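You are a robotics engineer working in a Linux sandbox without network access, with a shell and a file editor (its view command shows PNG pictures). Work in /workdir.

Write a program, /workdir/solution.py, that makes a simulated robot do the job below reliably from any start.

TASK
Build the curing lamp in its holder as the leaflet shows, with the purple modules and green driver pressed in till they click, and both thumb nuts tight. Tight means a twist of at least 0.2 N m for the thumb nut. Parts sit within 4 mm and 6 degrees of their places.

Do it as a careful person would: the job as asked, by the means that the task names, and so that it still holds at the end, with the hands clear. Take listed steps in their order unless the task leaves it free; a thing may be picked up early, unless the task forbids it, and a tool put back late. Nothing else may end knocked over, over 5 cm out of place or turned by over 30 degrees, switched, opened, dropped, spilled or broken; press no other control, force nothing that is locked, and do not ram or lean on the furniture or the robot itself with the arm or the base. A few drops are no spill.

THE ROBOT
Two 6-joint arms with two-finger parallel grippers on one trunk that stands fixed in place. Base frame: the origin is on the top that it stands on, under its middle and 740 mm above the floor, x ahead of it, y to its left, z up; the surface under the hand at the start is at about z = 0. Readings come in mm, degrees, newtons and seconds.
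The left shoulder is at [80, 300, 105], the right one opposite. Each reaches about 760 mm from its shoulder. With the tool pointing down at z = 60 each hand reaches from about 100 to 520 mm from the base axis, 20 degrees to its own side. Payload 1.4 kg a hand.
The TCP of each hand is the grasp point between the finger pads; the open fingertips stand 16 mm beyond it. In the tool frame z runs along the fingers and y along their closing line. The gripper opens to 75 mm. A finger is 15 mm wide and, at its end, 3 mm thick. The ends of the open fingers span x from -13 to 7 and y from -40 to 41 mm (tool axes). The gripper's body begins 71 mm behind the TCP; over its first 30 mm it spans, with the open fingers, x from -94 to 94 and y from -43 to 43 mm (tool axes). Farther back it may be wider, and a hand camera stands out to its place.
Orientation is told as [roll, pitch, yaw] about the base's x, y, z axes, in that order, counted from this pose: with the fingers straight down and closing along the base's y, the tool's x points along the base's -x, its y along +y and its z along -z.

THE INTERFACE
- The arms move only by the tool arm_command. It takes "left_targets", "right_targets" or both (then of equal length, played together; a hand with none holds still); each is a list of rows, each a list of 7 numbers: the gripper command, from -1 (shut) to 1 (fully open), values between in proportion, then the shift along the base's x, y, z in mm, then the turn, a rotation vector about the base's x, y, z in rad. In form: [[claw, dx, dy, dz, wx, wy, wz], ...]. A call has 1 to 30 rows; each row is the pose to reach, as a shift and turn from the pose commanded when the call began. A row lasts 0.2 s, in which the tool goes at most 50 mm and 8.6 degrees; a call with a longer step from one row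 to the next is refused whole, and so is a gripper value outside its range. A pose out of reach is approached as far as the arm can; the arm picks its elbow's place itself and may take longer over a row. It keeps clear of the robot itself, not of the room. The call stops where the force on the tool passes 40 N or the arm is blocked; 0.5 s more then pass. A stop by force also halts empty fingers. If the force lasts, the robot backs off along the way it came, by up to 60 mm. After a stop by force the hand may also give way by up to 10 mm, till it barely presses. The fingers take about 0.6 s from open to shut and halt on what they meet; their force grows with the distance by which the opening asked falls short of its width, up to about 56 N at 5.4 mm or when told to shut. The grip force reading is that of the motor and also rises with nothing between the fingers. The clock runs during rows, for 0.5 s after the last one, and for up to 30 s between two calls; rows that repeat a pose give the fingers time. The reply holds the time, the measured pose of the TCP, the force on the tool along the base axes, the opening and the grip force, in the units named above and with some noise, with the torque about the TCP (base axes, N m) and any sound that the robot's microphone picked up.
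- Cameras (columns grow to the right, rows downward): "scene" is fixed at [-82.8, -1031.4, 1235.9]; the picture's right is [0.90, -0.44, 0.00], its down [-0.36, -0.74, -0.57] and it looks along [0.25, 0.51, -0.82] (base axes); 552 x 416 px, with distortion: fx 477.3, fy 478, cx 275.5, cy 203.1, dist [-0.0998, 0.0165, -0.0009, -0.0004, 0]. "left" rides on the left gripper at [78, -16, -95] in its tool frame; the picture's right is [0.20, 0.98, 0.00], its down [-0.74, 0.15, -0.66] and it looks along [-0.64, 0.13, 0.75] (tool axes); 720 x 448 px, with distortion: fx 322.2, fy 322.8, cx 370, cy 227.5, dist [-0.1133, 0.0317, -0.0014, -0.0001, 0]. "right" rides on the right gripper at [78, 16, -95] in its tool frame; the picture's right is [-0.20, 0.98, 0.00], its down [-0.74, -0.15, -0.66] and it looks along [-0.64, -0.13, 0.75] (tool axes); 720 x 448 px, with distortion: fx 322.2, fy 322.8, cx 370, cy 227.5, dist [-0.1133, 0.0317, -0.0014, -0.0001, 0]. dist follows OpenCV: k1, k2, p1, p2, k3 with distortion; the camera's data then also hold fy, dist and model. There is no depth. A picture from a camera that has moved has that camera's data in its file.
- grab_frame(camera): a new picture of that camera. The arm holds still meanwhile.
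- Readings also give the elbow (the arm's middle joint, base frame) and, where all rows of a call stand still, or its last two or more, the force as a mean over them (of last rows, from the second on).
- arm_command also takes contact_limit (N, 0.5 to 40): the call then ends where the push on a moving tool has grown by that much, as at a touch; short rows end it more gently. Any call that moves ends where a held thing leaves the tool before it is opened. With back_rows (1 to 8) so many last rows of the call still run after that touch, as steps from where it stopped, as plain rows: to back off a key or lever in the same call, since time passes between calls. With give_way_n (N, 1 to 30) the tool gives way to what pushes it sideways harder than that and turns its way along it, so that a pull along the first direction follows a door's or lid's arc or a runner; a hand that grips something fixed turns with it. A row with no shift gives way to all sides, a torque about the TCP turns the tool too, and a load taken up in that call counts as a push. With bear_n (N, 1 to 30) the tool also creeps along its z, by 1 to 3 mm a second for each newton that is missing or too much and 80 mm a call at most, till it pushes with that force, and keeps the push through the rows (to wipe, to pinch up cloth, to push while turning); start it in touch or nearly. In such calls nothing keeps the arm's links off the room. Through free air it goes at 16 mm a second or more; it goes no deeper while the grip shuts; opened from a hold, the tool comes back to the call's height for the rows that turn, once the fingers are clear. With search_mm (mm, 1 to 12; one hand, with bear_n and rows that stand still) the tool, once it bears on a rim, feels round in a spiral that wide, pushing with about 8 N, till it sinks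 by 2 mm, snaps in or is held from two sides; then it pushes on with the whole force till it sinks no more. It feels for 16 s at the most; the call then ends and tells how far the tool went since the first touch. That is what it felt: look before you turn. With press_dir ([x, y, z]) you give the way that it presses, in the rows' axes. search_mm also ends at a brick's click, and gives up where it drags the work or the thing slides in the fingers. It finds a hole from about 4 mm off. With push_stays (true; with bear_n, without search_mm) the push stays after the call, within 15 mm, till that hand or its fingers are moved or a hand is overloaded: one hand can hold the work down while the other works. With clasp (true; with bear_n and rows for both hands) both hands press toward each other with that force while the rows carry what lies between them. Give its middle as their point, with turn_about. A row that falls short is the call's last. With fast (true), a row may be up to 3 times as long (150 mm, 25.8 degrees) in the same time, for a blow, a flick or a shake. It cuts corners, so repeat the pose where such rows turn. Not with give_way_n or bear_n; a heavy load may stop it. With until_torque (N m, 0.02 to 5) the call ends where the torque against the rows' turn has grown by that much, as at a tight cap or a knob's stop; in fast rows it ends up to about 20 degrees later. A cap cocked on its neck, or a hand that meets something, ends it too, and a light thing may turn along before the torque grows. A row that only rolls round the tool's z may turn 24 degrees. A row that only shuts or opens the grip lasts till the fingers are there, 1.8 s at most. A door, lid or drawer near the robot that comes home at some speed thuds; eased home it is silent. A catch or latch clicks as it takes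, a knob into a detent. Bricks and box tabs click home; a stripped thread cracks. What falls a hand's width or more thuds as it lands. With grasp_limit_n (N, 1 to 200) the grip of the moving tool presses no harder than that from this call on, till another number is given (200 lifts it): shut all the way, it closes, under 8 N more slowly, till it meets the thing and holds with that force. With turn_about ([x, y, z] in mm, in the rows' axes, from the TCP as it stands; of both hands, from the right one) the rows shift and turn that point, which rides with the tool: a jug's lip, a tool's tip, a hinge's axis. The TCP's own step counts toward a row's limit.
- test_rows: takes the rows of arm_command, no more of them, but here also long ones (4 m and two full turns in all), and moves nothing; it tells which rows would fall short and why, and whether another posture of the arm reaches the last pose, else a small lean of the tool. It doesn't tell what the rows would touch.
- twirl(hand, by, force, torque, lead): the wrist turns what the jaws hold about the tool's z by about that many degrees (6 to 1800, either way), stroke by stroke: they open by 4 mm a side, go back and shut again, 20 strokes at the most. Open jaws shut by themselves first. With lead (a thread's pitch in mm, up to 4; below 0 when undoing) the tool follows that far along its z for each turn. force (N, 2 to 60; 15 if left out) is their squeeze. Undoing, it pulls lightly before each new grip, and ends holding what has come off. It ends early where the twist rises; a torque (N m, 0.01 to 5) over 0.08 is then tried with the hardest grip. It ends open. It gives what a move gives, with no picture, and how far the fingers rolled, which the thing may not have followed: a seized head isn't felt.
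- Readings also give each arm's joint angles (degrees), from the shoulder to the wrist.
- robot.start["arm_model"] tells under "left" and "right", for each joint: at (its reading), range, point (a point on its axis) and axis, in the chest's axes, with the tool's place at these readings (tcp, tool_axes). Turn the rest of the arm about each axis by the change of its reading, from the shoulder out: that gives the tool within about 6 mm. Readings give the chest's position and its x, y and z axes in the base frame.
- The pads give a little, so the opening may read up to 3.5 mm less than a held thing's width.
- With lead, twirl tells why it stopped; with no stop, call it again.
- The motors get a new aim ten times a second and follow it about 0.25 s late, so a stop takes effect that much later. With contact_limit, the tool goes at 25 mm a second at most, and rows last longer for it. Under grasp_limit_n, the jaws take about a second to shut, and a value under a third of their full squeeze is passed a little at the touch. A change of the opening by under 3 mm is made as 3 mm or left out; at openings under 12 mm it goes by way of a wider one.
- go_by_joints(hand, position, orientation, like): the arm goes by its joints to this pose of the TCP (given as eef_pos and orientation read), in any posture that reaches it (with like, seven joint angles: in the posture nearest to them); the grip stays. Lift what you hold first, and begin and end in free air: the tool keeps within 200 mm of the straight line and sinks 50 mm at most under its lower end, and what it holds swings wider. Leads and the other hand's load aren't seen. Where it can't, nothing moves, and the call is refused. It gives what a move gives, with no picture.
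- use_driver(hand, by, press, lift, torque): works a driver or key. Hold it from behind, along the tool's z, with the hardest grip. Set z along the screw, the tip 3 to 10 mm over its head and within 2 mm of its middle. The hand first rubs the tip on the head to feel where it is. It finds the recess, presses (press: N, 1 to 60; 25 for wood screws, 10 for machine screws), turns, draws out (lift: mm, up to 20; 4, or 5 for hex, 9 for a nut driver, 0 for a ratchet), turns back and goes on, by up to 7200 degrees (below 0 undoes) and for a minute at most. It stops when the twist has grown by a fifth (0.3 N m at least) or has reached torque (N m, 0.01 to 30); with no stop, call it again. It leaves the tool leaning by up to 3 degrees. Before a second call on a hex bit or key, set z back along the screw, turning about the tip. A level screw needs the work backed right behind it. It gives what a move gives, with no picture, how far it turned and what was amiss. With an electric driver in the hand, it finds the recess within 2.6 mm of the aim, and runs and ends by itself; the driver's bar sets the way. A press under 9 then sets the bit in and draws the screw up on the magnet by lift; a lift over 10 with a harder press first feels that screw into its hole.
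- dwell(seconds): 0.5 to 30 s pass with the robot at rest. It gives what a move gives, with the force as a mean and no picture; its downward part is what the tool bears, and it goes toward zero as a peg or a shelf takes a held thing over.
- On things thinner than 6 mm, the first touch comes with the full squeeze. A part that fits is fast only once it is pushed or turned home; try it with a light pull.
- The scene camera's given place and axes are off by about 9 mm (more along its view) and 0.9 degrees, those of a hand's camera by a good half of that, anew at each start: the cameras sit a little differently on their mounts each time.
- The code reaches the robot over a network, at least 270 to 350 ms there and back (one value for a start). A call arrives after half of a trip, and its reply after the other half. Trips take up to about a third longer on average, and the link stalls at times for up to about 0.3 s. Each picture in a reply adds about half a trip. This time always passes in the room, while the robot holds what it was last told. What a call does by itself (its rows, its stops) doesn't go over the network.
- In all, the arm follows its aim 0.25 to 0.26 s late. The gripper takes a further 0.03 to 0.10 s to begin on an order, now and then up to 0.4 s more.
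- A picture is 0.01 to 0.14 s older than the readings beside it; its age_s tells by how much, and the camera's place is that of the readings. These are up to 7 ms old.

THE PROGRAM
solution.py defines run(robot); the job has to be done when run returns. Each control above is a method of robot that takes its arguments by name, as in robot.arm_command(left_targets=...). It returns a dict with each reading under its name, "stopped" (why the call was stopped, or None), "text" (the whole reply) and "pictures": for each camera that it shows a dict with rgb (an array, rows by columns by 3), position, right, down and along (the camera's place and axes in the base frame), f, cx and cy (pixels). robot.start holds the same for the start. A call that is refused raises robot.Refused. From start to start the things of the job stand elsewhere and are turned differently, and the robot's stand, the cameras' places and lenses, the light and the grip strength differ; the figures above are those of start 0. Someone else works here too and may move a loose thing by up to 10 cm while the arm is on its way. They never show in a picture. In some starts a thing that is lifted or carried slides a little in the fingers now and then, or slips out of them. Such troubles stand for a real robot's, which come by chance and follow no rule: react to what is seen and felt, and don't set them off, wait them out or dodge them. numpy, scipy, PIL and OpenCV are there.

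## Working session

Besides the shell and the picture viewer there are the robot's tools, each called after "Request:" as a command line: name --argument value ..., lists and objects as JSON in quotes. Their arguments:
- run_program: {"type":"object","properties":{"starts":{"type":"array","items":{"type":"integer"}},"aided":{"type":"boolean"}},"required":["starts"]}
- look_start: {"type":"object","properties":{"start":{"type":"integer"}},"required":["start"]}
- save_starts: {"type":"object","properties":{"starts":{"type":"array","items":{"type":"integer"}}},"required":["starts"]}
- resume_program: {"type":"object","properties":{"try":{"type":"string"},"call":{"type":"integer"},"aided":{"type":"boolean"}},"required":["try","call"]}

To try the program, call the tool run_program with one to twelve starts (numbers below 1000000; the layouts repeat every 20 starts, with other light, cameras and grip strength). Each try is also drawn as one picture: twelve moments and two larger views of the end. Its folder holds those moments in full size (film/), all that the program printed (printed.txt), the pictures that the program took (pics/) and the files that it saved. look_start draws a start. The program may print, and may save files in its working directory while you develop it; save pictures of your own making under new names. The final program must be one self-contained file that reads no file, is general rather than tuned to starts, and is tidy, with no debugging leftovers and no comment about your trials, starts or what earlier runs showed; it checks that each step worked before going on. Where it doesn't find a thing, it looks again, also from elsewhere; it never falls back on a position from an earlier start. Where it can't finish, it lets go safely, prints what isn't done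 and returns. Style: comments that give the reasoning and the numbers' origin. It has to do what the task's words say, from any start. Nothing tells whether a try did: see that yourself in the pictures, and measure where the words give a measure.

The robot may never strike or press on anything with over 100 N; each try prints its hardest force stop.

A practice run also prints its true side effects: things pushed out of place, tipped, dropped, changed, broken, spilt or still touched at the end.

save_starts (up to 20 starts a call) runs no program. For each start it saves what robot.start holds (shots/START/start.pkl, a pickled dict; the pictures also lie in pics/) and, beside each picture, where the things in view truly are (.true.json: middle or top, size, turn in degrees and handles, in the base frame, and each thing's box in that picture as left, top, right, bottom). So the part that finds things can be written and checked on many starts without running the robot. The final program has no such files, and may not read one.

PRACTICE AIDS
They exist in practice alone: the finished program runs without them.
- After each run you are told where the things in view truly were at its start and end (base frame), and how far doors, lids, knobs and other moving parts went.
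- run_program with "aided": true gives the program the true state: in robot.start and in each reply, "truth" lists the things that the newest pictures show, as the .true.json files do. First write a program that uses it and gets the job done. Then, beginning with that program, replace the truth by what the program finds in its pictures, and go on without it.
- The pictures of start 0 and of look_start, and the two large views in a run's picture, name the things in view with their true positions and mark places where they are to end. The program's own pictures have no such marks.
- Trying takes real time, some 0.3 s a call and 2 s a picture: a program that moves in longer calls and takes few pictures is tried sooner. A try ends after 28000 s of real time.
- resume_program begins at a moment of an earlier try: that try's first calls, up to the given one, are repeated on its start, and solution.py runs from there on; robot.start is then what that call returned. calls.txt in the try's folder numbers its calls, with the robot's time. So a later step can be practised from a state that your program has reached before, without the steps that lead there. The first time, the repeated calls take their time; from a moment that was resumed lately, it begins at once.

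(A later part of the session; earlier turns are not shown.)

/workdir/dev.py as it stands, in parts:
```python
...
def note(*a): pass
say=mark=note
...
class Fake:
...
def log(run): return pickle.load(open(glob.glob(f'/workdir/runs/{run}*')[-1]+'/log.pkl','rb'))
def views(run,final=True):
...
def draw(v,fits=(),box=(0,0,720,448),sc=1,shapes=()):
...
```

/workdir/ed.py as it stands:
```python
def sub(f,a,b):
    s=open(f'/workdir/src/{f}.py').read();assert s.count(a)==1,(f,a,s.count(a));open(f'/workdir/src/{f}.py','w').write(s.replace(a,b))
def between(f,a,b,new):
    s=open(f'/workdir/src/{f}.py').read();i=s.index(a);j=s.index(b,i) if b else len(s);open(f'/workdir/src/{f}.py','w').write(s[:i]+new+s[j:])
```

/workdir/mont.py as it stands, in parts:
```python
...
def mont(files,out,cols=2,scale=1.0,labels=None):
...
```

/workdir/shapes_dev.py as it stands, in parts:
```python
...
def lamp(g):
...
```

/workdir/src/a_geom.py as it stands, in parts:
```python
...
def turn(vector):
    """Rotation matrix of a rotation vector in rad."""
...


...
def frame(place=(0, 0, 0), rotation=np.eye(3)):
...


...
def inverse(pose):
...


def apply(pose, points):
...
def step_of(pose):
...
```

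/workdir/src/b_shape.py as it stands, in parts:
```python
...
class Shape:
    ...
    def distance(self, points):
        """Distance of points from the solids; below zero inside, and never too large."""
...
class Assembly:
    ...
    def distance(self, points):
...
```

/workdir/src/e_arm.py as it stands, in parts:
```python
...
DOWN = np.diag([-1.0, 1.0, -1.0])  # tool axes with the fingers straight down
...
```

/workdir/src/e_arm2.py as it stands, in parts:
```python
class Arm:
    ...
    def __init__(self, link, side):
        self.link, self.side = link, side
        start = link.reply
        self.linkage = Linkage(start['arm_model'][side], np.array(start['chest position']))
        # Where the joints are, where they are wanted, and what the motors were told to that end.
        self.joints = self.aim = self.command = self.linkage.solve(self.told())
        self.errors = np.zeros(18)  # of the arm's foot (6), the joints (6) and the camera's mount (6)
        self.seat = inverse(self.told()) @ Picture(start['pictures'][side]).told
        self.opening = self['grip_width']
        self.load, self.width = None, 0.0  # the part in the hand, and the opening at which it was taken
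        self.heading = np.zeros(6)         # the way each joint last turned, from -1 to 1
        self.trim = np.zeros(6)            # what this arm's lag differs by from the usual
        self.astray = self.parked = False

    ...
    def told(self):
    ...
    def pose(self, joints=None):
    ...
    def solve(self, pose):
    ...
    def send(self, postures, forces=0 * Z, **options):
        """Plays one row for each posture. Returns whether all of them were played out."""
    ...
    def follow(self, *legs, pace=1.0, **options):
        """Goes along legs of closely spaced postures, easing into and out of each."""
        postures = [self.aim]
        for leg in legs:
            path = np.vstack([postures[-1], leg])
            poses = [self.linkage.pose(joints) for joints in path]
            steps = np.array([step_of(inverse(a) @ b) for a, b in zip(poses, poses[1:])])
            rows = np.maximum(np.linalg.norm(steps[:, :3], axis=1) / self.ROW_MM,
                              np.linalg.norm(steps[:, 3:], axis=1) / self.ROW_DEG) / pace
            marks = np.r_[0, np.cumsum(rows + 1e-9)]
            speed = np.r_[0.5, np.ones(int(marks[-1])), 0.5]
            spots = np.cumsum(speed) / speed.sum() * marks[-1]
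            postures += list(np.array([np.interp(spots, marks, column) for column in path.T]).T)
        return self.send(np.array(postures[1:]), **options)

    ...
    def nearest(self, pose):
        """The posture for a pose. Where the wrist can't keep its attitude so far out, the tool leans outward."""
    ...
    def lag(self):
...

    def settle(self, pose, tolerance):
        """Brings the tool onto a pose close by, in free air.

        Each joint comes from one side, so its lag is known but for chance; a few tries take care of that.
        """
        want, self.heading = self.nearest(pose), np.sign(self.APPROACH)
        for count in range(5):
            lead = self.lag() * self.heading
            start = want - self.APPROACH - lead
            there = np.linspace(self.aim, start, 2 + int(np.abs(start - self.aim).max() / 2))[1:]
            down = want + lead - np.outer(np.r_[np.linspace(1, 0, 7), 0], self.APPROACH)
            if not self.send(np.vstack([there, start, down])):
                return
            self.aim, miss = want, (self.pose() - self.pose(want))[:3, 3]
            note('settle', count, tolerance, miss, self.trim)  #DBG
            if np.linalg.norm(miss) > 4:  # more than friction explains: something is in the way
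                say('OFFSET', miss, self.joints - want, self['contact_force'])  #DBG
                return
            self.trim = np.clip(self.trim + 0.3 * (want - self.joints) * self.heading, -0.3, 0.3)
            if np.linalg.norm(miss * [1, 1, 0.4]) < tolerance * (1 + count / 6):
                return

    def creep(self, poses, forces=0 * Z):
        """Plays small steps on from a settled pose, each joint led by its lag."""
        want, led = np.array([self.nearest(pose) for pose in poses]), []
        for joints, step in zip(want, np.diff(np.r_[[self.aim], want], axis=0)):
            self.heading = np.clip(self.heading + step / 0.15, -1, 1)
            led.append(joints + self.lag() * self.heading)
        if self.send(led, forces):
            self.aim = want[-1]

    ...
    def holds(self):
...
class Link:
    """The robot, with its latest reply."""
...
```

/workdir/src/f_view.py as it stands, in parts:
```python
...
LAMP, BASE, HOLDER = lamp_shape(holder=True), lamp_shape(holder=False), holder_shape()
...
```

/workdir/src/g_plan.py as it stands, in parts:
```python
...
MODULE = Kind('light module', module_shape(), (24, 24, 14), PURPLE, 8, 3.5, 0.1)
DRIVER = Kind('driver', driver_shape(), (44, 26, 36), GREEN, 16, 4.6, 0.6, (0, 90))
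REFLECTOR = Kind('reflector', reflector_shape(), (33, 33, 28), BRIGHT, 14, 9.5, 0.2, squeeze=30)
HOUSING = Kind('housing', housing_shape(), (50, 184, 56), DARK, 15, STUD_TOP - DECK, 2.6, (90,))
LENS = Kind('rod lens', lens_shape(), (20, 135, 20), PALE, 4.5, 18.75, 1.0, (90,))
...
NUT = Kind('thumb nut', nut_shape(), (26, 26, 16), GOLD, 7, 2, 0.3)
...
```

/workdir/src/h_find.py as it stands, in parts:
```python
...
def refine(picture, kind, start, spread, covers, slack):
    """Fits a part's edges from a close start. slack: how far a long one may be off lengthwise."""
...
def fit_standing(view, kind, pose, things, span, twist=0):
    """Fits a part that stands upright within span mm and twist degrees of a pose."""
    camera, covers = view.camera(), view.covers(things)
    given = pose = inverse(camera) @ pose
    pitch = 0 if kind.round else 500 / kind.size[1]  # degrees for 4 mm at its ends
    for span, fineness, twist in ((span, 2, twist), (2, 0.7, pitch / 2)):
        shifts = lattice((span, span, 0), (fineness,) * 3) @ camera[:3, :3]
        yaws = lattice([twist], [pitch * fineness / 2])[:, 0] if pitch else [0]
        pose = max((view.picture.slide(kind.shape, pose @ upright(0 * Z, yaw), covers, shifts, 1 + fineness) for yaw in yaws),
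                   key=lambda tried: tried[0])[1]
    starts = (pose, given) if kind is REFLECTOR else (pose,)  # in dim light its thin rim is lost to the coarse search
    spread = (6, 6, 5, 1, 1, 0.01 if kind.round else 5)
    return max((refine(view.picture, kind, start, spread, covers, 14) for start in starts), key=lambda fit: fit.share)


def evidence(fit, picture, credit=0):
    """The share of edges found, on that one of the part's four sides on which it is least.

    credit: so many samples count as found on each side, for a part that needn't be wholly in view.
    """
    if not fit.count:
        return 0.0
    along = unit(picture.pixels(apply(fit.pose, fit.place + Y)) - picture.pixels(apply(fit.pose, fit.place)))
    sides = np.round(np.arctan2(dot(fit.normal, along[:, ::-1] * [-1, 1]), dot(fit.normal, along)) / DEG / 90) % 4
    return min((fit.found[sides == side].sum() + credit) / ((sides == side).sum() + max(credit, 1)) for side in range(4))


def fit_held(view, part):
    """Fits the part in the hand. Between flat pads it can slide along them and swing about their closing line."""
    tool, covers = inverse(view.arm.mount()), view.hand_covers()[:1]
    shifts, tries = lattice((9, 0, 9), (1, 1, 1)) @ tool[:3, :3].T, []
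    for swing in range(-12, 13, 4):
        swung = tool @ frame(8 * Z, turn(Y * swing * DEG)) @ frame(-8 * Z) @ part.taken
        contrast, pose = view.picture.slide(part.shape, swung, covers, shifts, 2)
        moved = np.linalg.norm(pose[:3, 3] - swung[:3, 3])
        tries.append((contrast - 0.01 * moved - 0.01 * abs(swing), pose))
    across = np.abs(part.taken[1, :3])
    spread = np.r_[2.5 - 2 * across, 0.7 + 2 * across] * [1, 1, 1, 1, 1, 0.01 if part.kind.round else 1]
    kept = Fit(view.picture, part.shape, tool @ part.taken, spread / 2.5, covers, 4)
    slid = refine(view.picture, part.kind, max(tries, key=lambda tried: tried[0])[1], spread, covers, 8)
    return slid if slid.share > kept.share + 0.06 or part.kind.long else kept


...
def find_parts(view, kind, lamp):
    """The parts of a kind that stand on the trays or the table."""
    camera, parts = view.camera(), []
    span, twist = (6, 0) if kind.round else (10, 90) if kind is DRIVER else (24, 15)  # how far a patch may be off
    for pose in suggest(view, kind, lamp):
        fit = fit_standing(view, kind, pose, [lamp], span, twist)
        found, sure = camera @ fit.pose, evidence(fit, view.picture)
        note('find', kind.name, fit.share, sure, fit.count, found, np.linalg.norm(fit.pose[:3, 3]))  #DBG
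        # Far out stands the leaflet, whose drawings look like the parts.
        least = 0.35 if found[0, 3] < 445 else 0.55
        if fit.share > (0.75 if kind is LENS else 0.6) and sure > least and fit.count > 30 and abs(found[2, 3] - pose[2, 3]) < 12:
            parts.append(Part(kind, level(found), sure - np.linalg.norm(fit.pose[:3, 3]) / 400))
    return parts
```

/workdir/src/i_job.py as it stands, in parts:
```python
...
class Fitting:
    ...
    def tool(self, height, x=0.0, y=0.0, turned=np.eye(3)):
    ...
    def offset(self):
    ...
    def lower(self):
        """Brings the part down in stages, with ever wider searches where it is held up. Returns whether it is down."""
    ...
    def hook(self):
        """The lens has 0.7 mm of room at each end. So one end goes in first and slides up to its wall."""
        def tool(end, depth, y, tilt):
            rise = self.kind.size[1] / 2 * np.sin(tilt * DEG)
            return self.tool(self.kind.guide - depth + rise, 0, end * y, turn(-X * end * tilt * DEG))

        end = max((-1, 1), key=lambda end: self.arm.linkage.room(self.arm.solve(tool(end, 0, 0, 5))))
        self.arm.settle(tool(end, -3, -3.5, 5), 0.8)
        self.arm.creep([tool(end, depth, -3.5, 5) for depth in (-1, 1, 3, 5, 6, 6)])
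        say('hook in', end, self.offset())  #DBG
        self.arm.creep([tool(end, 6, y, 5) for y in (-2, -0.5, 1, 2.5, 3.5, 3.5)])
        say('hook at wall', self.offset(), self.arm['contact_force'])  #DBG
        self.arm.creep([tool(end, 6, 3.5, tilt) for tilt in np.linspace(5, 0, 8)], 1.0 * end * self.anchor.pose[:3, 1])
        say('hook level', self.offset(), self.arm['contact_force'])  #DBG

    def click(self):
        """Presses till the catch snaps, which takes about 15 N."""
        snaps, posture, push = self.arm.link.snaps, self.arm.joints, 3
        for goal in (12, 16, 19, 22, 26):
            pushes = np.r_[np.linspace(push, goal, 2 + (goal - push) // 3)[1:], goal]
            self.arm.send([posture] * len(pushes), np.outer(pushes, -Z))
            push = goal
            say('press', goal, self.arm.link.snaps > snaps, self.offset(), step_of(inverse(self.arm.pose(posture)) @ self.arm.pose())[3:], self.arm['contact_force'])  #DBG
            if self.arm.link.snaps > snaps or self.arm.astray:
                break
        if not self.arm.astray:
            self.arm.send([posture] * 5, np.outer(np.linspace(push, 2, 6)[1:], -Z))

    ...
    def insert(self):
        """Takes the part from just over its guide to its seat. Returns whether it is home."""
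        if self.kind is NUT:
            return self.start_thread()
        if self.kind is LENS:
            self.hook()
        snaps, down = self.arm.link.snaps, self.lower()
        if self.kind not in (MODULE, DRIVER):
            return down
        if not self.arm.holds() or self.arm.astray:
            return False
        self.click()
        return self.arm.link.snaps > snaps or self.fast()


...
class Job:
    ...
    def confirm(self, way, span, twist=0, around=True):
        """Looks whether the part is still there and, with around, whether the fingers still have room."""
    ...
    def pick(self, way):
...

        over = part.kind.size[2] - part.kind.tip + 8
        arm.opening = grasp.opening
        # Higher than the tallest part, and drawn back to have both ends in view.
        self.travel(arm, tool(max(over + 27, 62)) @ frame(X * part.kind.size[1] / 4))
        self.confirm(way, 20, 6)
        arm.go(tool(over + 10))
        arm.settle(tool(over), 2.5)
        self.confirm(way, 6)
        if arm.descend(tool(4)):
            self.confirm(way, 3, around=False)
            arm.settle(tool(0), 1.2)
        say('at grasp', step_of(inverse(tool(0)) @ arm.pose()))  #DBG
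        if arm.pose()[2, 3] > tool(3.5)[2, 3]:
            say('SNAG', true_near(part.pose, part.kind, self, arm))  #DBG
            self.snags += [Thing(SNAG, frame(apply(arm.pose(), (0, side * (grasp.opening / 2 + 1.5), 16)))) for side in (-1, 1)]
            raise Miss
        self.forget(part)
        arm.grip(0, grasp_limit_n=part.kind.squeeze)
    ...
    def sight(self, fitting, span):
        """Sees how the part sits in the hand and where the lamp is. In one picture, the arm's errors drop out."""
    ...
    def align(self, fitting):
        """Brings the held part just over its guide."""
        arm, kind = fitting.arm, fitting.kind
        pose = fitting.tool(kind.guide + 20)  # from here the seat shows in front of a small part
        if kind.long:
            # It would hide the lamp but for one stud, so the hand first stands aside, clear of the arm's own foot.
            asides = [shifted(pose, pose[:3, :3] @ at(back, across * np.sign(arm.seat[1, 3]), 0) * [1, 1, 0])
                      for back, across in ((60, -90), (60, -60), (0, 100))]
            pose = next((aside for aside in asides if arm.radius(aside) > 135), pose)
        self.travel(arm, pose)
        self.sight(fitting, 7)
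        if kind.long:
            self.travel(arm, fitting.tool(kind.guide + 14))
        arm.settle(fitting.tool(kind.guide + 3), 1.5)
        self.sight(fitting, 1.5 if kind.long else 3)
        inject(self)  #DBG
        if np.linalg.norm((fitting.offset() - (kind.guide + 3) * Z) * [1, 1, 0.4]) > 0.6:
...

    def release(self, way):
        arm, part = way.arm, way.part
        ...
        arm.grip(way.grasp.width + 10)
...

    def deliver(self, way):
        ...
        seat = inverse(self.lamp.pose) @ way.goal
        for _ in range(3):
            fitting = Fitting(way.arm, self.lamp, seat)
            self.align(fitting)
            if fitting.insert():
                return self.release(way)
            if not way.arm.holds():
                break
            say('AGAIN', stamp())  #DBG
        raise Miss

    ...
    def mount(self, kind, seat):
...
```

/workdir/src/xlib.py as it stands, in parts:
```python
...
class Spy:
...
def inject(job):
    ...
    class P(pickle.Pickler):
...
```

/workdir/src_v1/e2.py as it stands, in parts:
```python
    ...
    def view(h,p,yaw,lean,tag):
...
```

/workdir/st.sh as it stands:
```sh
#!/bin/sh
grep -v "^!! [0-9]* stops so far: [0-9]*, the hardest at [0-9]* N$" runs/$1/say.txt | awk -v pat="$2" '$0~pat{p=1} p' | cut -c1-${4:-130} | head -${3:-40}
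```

View /workdir/v/a.png

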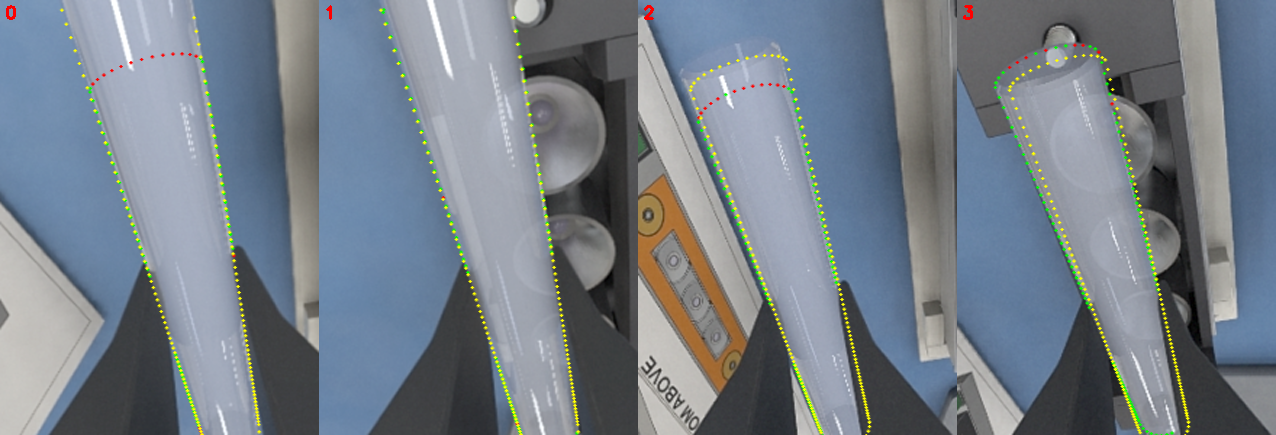

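View /workdir/v/b.png

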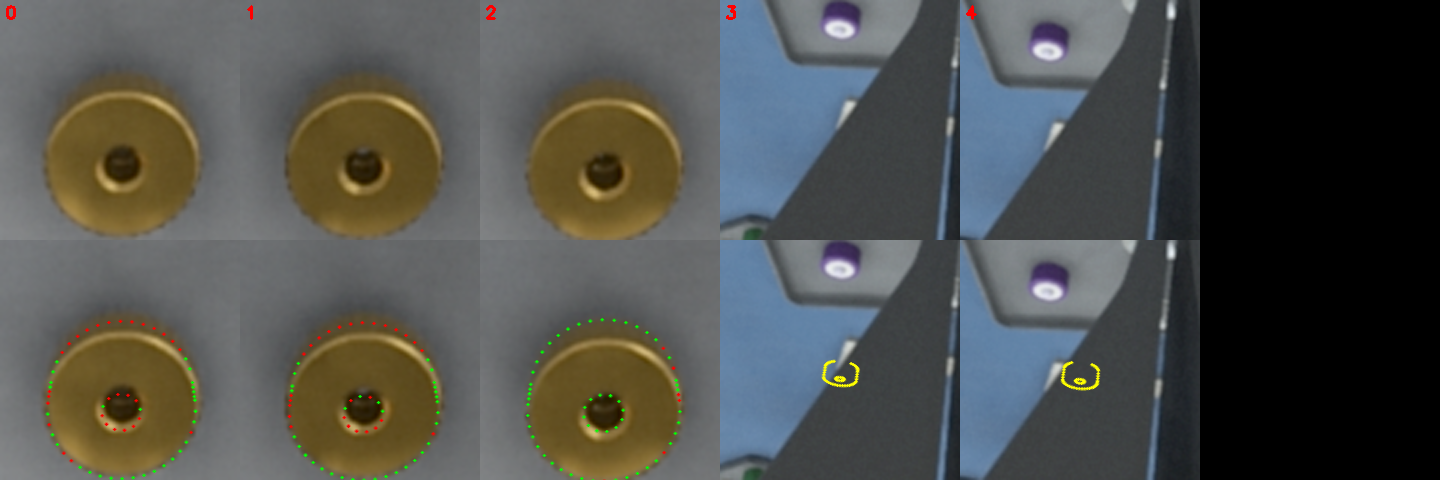

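```bash
cd /workdir && cat > t24.py <<'EOF'
from dev import *
np.set_printoptions(precision=1)
for run,call in (('028_start51',261),('028_start60',244),('028_start56',260)):
    L=log(run);link=Link(Fake(L[0][1]));cmd={a.side:a.told() for a in link.arms}
    for l in L:
        if l[0]!='call': continue
        link.reply=l[4] if l[2]!='grab_frame' else link.reply
        if l[2]=='go_by_joints':
            k=l[3];cmd[k['hand']]=frame(k['position'],Rotation.from_euler('xyz',k['orientation'],degrees=True).as_matrix()@DOWN)
        if l[2]!='arm_command': continue
        for a in link.arms:
            rows=l[3].get(a.side+'_targets')
            if rows is None: continue
            b=cmd[a.side];P=[frame(b[:3,3]+r[1:4],turn(r[4:])@b[:3,:3]) for r in rows];cmd[a.side]=P[-1]
            if call-1<=l[1]<=call+1:
                print(run[-2:],l[1],len(P),'t',l[4]['clock'],'read',a.linkage.solve(a.told()),'cmd',a.linkage.solve(P[-1]))
                if l[1]==call: print('   J4',np.array([a.linkage.solve(p)[3] for p in P]),'\n   J3',np.array([a.linkage.solve(p)[2] for p in P]))
EOF
python t24.py
```

```text
51 260 3 t 686.5 read [-43.1  59.9  23.6  80.8  99.6  47.9] cmd [-43.3  61.2  23.9  81.9  99.5  47.6]
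51 261 10 t 689.4 read [-43.2  62.6  23.9  80.2  99.6  47.7] cmd [-42.9  63.2  24.   81.5  99.9  47.9]
   J4 [83.7 83.7 83.  82.7 82.5 82.2 82.  81.7 81.5 81.5] 
   J3 [22.4 22.4 23.  23.1 23.3 23.5 23.6 23.8 24.  24. ]
60 243 7 t 668.9 read [  7.1  -3.3 105.   77.7  85.  -79.2] cmd [  7.2  -3.9 105.2  77.5  85.4 -79.3]
60 244 10 t 671.8 read [  7.4  -3.9 107.6  73.6  86.1 -79.4] cmd [  7.5  -3.6 108.2  74.6  85.8 -79. ]
   J4 [76.8 76.8 76.1 75.8 75.6 75.3 75.1 74.8 74.6 74.6] 
   J3 [106.4 106.4 107.2 107.3 107.5 107.7 107.8 108.  108.2 108.2]
56 259 3 t 698.1 read [-49.3  62.5  19.8  85.6  96.2  47.6] cmd [-49.6  62.1  21.8  84.6  95.9  47.3]
56 260 10 t 701.0 read [-49.8  61.6  27.2  81.4  95.7  47.1] cmd [-49.6  64.   21.7  84.3  96.3  47.5]
   J4 [86.3 86.3 85.8 85.6 85.3 85.1 84.8 84.6 84.3 84.3] 
   J3 [20.2 20.2 20.7 20.9 21.  21.2 21.4 21.5 21.7 21.7]
```

```bash
cd /workdir && cat > e.py <<'EOF'
from ed import *
between('e_arm2','    def settle(self','    def creep(','''    def settle(self, pose, tolerance):
        """Brings the tool onto a pose close by, in free air.

        Each joint comes from one side, so its lag is known but for chance; a few tries take care of that.
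        """
        want = self.nearest(pose)
        for count in range(5):
            miss = (self.pose() - self.pose(want))[:3, 3]
            note('settle', count, tolerance, miss, self.trim)  #DBG
            near = np.linalg.norm(miss[:2]) < tolerance * (1 + count / 8) and abs(miss[2]) < max(1.5, tolerance)
            if near and self.heading.any():
                return
            self.heading = np.sign(self.APPROACH)
            lead = self.lag() * self.heading
            start = want - self.APPROACH - lead
            there = np.linspace(self.aim, start, 2 + int(np.abs(start - self.aim).max() / 2))[1:]
            down = want + lead - np.outer(np.r_[np.linspace(1, 0, 7), 0], self.APPROACH)
            if not self.send(np.vstack([there, start, down])):
                return
            self.aim, short = want, (want - self.joints) * self.heading
            if np.abs(short).max() < 1:  # more than that isn't the usual friction
                self.trim = np.clip(self.trim + 0.3 * short, -0.3, 0.3)
        say('UNSETTLED', (self.pose() - self.pose(want))[:3, 3], tolerance)  #DBG

''')
sub('e_arm2',"        postures = [self.aim]\n","        postures, self.heading = [self.aim], np.zeros(6)\n")
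sub('e_arm2',"# the way each joint last turned, from -1 to 1","# the way each joint last turned, from -1 to 1; 0 if not known")
sub('i_job',"""        self.confirm(way, 6)
""","""        self.confirm(way, 6)
        arm.settle(tool(over), 2.0)
""")
between('i_job',"        arm.settle(fitting.tool(kind.guide + 3), 1.5)","    def release(","""        for _ in range(3):
            arm.settle(fitting.tool(kind.guide + 3), 1.5)
            self.sight(fitting, 1.5 if kind.long else 3)
            if np.linalg.norm(fitting.offset()[:2]) < 4:  # after a larger correction, look again
                break
        inject(self)  #DBG
        arm.settle(fitting.tool(kind.guide + 3), 0.5)

""")
sub('i_job',"    def click(self):",'''    def centre(self):
        """Draws the lens back from the wall that it was set against."""
        y = 0.0
        for _ in range(4):
            if abs(self.offset()[1]) > 0.5:
                y -= self.offset()[1]
                self.arm.creep([self.tool(0.5, 0, y)] * 3)
                say('centre', y, self.offset())  #DBG

    def click(self):''')
between('i_job',"        if self.kind is LENS:\n            self.hook()","        if not self.arm.holds() or self.arm.astray:","""        if self.kind is LENS:
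            self.hook()
        snaps, down = self.arm.link.snaps, self.lower()
        if self.kind is LENS and down:
            self.centre()
        if self.kind not in (MODULE, DRIVER):
            return down
""")
sub('i_job',"The lens has 0.7 mm of room at each end.","The lens has about a millimetre of room at each end.")
sub('h_find',"""    return slid if slid.share > kept.share + 0.06 or part.kind.long else kept
""","""    # The sides of a long part fit anywhere along it, so its ends get more say.
    merits = [(fit.share + evidence(fit, view.picture, 2)) / 2 if part.kind.long else fit.share for fit in (kept, slid)]
    return slid if merits[1] > merits[0] + 0.06 else kept
""")
between('h_find',"    starts = (pose, given)","def evidence(","""    starts = [pose]
    if kind in (REFLECTOR, NUT):  # their highlights can pass for the outline of one that is farther or nearer
        starts += [frame(start[:3, 3] * scale, start[:3, :3]) for start in (given, pose) for scale in (1, 0.975)]
    fits = []
    for start in starts:
        fits.append(refine(view.picture, kind, start, (6, 6, 5, 1, 1, 0.01 if kind.round else 5), covers, 14))
        if not 0.3 < fits[-1].share < 0.8 and len(fits) > 1 or fits[-1].share > 0.8:
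            break
    return max(fits, key=lambda fit: fit.share)


""")
EOF
python e.py; ./st.sh 028_start50 "^== housing" 30 130; cat > t25.py <<'EOF'
from dev import *
for run in sorted(glob.glob('runs/028*'))+sorted(glob.glob('runs/024*')):
    o=[];g0=None
    for v in views(run[5:]):
        if v.part is not None and v.part.kind is LENS:
            if run[5:8]=='024': g0=v.part.grip if g0 is None else g0;v.part.taken=g0
            f=fit_held(v,v.part);s=step_of(v.arm.mount()@f.pose@inverse(v.part.taken));o.append(f'{s[0]:.1f},{s[4]:.0f}/{f.share:.2f}/{evidence(f,v.picture,2):.2f}')
    print(run[-2:],' | '.join(o))
EOF
OMP_NUM_THREADS=1 python t25.py
```

```text
== housing right lean 0 cost 8.8 [319.2  12.8   5. ] known 6 call 207 t 572.3 cpu 301
refit 20 0.78 288 0.6 [ 0.8 -0.8  0.4  0.4 -0.1 -0.1] 5.4
refit 6 0.82 238 0.72 [-0.5 -0.3  0.1  0.1 -0.1  0. ] 5.5
refit 3 0.8 182 0.41 [-0.2 -0.1  0.1  0.2  0.1 -0.1] 5.7
at grasp [0.3 0.5 1.1 0.1 0.  0. ]
grip 49.6 50.9
!! 222 stopped in row 8 (right hand): the held thing left the tool; the commanded pose is now the measured one
LOST 0.0 [333.5 -60.1 139. ] ('TRUE', [340.0, -12.0, 32.0], -77.0, 0, 4.0)
== housing right lean 0 cost 8.8 [339.8 -13.4   4.7] known 6 call 230 t 628.1 cpu 331
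refit 20 0.62 226 0.38 [-1.8 -1.   0.3  0.2 -0.  -0.1] 5.0
refit 6 0.69 204 0.4 [ 0.1  0.5  0.2  0.1 -0.2  0. ] 5.2
refit 3 0.71 164 0.44 [ 0.  -0.1 -0.3  0.2 -0.2 -0.1] 4.9
at grasp [-1.3  0.   0.1 -0.1  0.  -0.2]
grip 49.6 50.8
in hand 0.86 172 [-0.4 -0.  -0.5  0.4 -0.5 -0.3] tip 14.5
lamp 0.91 134 [ 0.3 -0.2 -0.3  0.  -0.   0.2]
aligned [ 88.2 -59.4  89.9]
in hand 0.88 175 [-0.7 -0.1 -0.4  0.3 -0.5 -0.3] tip 14.6
lamp 0.85 34 [ 0.3 -0.1 -0.   0.   0.  -0. ]
aligned [-0.6  0.1 70. ]
sink 59.7 [-0.6  0.6 56.4] [ 0.2 -0.8 -0.9]
sink 45.2 [-0.8  0.7 41. ] [ 1.1 -0.1 -1.3]
sink 29.8 [-0.9  0.8 25.3] [ 1.1  0.  -1.2]
sink 14.1 [-1.1  0.6  9.8] [-1.  -0.1 -1.9]
sink -1 [0.  0.5 1.1] [-0.1 -1.3  1.5]
lamp 0.97 31 [-0.4  0.2 -0.2 -0.  -0.  -0.1]
seated 0.79 187 [-0.3  0.9  0.2  0.1  0.5  0.2] ('TRUE', [310.0, -274.0, 74.0], -90.0, 0, 46.0)
== rod lens right lean 0 cost 11.8 [ 300.3 -667.    11.2] known 5 call 260 t 702.4 cpu 343
refit 20 0.86 140 0.86 [ 2.8 -0.1  1.4  0.3 -0.  -0.1] 12.6
refit 6 0.91 147 0.86 [-1.8  0.7 -0.1 -0.8  0.   0. ] 12.4
41 -0.4,0/0.92/0.82 | -0.5,0/0.96/0.88
45 -0.7,1/0.79/0.50 | -0.5,1/0.84/0.71
46 -0.4,-0/0.81/0.47 | 0.4,0/0.90/0.65
49 -0.3,1/0.91/0.40 | 2.5,5/0.93/0.57
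50 -0.3,1/0.94/0.81 | 0.5,-0/0.89/0.56
51 -0.7,0/0.87/0.69 | -0.3,0/0.83/0.56
54 -0.1,-0/0.98/0.97 | -0.2,-0/0.92/0.79
55 -1.4,1/0.91/0.62 | 1.4,0/0.89/0.69
56 -2.5,1/0.91/0.69 | 0.3,0/0.89/0.81
59 -0.5,0/0.91/0.62 | 0.4,0/0.90/0.81
60 0.1,-0/0.92/0.88 | 0.1,-0/0.94/0.91
63 -2.2,-0/0.70/0.56 | -0.3,2/0.86/0.50
40 -0.5,-0/0.79/0.77 | -0.5,0/0.92/0.80 | -0.5,0/0.90/0.84
41 
42 -1.0,0/0.77/0.59 | -1.0,0/0.85/0.72 | -1.1,1/0.85/0.66
43 
44 -0.0,0/0.73/0.67 | -0.1,1/0.92/0.80 | -0.1,1/0.88/0.80 | -0.1,0/0.85/0.80
46 -0.2,-0/0.80/0.65 | -0.2,-0/0.89/0.81 | -0.2,-0/0.87/0.84 | -0.2,-0/0.85/0.74
47 -1.6,0/0.88/0.77 | -1.6,1/0.94/0.87 | -1.6,0/0.93/0.90
48 0.0,0/0.80/0.71 | 0.9,1/0.88/0.76 | 0.9,1/0.87/0.75 | -0.6,1/0.87/0.71
52 -6.8,2/0.72/0.64 | -1.9,1/0.83/0.70 | -1.8,1/0.86/0.70 | -1.8,1/0.86/0.73
53 0.1,-0/0.72/0.44 | -1.2,1/0.87/0.77 | -1.2,1/0.88/0.77 | -0.8,-0/0.92/0.81
57 -0.5,-0/0.78/0.56 | -0.6,0/0.94/0.87
58 -0.6,0/0.68/0.50 | -1.6,5/0.89/0.64 | -1.9,7/0.89/0.64 | -2.0,6/0.81/0.71
```

```bash
cd /workdir && cat > e.py <<'EOF'
from ed import *
between('h_find',"    starts = [pose]\n","def evidence(","""    spread = (6, 6, 5, 1, 1, 0.01 if kind.round else 5)
    best = refine(view.picture, kind, pose, spread, covers, 14)
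    if kind in (REFLECTOR, NUT):  # a highlight may have passed for the outline, so they get other starts too
        for start, scale in ((given, 1), (pose, 0.975), (given, 0.975)):
            if best.share < 0.8 and (scale == 1 or best.share > 0.4):
                fit = refine(view.picture, kind, frame(scale * start[:3, 3], start[:3, :3]), spread, covers, 14)
                best = fit if fit.share > best.share else best
    return best


""")
sub('h_find',"""        if fit.share > (0.75 if kind is LENS else 0.6) and sure > least and fit.count > 30 and abs(found[2, 3] - pose[2, 3]) < 12:
""","""        stands = abs(found[2, 3] - pose[2, 3]) < 12 and HOLDER.distance(apply(inverse(lamp.pose) @ found, 0 * Z)) > 14
        if fit.share > (0.75 if kind is LENS else 0.6) and sure > least and fit.count > 30 and stands:
""")
EOF
python e.py; cat > t20.py <<'EOF'
from dev import *
from collections import defaultdict
R=defaultdict(list)
for run in sorted(glob.glob('runs/028*')):
    for v in views(run[5:]):
        if v.tag in('hover','middle','near') and v.kind in (NUT,REFLECTOR,HOUSING):
            c=[p for n,p in v.d['loose'] if n==v.kind.name]
            if not c: continue
            P=min(c,key=lambda p:np.linalg.norm((p-v.arm.pose(v.joints))[:2,3]))
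            f=fit_standing(v,v.kind,P,[v.lamp],*{'hover':(20,6),'middle':(6,0),'near':(3,0)}[v.tag])
            R[v.kind.name,v.tag].append((round(evidence(f,v.picture,2),2),round(f.share,2),run[-2:],v.call))
            if run[-2:]=='50' and v.kind is HOUSING and v.call>225 and v.tag=='hover': mont([draw(v,[f],(150,0,600,330),1.8)],'v/a.png',1)
for k in sorted(R): print(k,len(R[k]),*[f'{a}/{b}/{c}:{d}' for a,b,c,d in sorted(R[k])[:5]],'min share',sorted(r[1] for r in R[k])[:4])
EOF
OMP_NUM_THREADS=1 python t20.py
```

```text
('housing', 'hover') 13 0.38/0.62/50:232 0.6/0.78/50:209 0.63/0.83/49:200 0.63/0.87/56:193 0.67/0.82/55:204 min share [0.62, 0.77, 0.78, 0.78]
('housing', 'middle') 13 0.4/0.69/50:235 0.63/0.78/63:207 0.65/0.79/51:198 0.67/0.79/59:198 0.71/0.85/41:196 min share [0.69, 0.78, 0.79, 0.79]
('housing', 'near') 13 0.33/0.84/54:222 0.35/0.84/55:214 0.36/0.78/51:205 0.36/0.82/41:203 0.38/0.81/49:210 min share [0.7, 0.71, 0.78, 0.78]
('reflector', 'hover') 36 0.42/0.59/46:187 0.48/0.63/54:192 0.48/0.7/51:173 0.5/0.63/63:133 0.52/0.65/63:158 min share [0.59, 0.63, 0.63, 0.65]
('reflector', 'middle') 36 0.57/0.7/50:189 0.59/0.64/63:136 0.6/0.78/59:174 0.61/0.76/60:134 0.63/0.82/51:176 min share [0.64, 0.7, 0.75, 0.76]
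('reflector', 'near') 36 0.58/0.7/63:140 0.6/0.8/60:183 0.62/0.8/49:164 0.65/0.76/63:188 0.65/0.78/60:138 min share [0.7, 0.76, 0.78, 0.79]
('thumb nut', 'hover') 28 0.19/0.33/59:379 0.61/0.8/60:369 0.69/0.8/56:284 0.72/0.82/59:370 0.72/0.9/50:388 min share [0.33, 0.8, 0.8, 0.8]
('thumb nut', 'middle') 25 0.12/0.07/59:373 0.67/0.78/51:304 0.68/0.75/54:394 0.71/0.82/50:391 0.71/0.83/56:287 min share [0.07, 0.75, 0.77, 0.78]
('thumb nut', 'near') 24 0.67/0.75/51:376 0.71/0.8/46:316 0.71/0.8/63:408 0.71/0.82/60:381 0.71/0.9/56:365 min share [0.75, 0.8, 0.8, 0.8]
```

View /workdir/v/a.png

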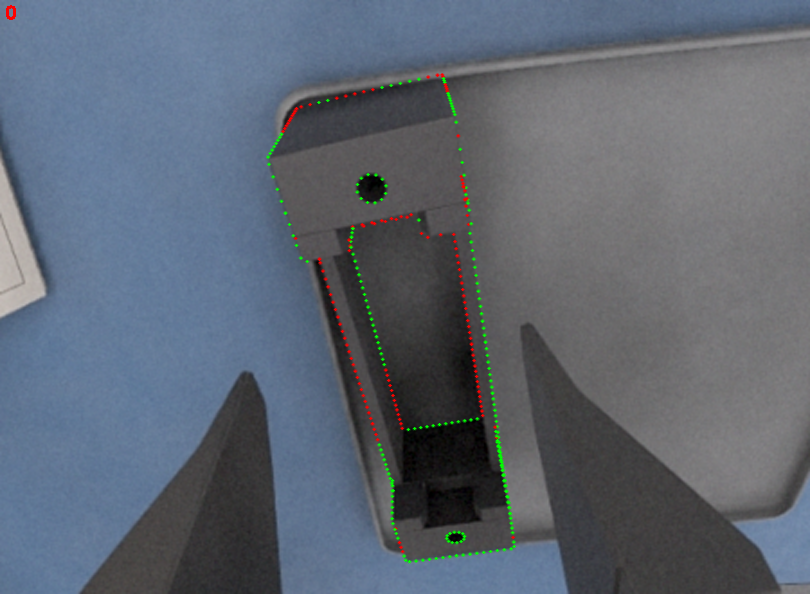

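```bash
cd /workdir && grep -l "left the tool" runs/*/say.txt runs/*/printed.txt 2>/dev/null | tr '\n' ' '; echo; grep -h -B4 -A2 "left the tool" runs/02[0-3]*/say.txt runs/01*/say.txt 2>/dev/null | cut -c1-150 | head -30; echo; for r in runs/028*; do grep -E "^(==|in hand)" $r/say.txt | awk -v r=${r:15} '/^==/{k=$2} /^in hand/{s=$0; gsub(/[\[\]]/," ",s); split(s,a," "); x=a[5];z=a[7];w=a[9]; if(x*x+z*z>9||w*w>9) printf "%s %s x%s z%s sw%s; ", r,k,x,z,w}'; done; echo; ls runs | wc -l
```

```text
runs/020_start38/say.txt runs/024_start46/say.txt runs/028_start50/say.txt 
refit 20 0.88 53 0.74 [-3.2 -0.7  3.6 -0.  -0.1  0. ] 9.0
refit 3 0.7 40 0.55 [-1.6  0.3 -0.3  0.1  0.1  0. ] 8.7
at grasp [-0.5 -0.5 -1.2 -0.2  0.   0.1]
grip 25.2 55.2
!! 413 heard: thud|stopped in row 10 (right hand): the held thing left the tool; the commanded pose is now the measured one
LOST 0.0 [ 315.5 -363.9  224.5] ('TRUE', [304.0, -364.0, 15.0], -100.0, 52, -3.0)
== thumb nut right lean 24 cost 18.4 [ 245.1 -293.6    8.7] known 1 call 414 t 1026.1 cpu 230

5 rod x-8.3 z3.1 sw2.6; 9 housing x-0. z7. sw-1.4; 9 housing x0.1 z7.1 sw-1.5; 9 rod x-6. z1.7 sw2.6; 9 rod x2.5 z-2.1 sw4.8; 0 hood x2.3 z6.2 sw-1.7; 0 hood x2.2 z6.4 sw-1.8; 4 reflector x2.3 z-4.3 sw-0.6; 4 reflector x2.3 z-4.4 sw-0.5; 9 hood x1. z4.3 sw-2.1; 9 hood x1. z4.4 sw-2.2; 0 rod x-16.3 z1.3 sw-0.7; 0 rod x-4. z1.3 sw0.9; 3 reflector x1.3 z1. sw-4.5; 3 reflector x1.7 z0.3 sw-3.4; 
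68
```

```bash
cd /workdir && ls src && wc -l src/*.py && cat src/mk.py 2>/dev/null || cat mk.py
```

```text
a_geom.py
b_shape.py
c_parts.py
d_picture.py
e1.py
e2.py
e_arm.py
e_arm2.py
explib.py
f_view.py
g_plan.py
h_find.py
i_job.py
kin0.py
x1.py
x2.py
x3.py
x4.py
x5.py
x6.py
xlib.py
    87 src/a_geom.py
   179 src/b_shape.py
   154 src/c_parts.py
   146 src/d_picture.py
    25 src/e1.py
    47 src/e2.py
    86 src/e_arm.py
   241 src/e_arm2.py
    32 src/explib.py
   178 src/f_view.py
   131 src/g_plan.py
   130 src/h_find.py
   540 src/i_job.py
    31 src/kin0.py
    38 src/x1.py
    14 src/x2.py
    96 src/x3.py
    17 src/x4.py
    17 src/x5.py
    15 src/x6.py
    54 src/xlib.py
  2258 total
#!/usr/bin/env python
"""mk.py [final | resume-file]"""
import sys,re,py_compile
arg=sys.argv[1] if len(sys.argv)>1 else ''
R=lambda n:open(f'/workdir/src/{n}.py').read().strip('\n')+'\n\n\n'
head=''.join(map(R,'a_geom b_shape c_parts d_picture e_arm e_arm2 f_view g_plan h_find'.split()));job=R('i_job')
if arg=='final':
    s=''.join(l.replace('#FINAL ','') for l in (head+job).splitlines(True) if not l.rstrip().endswith('#DBG'))
else:
    if arg: job=job.replace('    job = Job(robot)\n','    job = None\n')
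    s=head+f'RESUME={arg!r}\n'+R('xlib')+job+(R(sys.argv[2]) if len(sys.argv)>2 else '')
open('/workdir/solution.py','w').write(s.rstrip('\n')+'\n');py_compile.compile('/workdir/solution.py',doraise=True)
```

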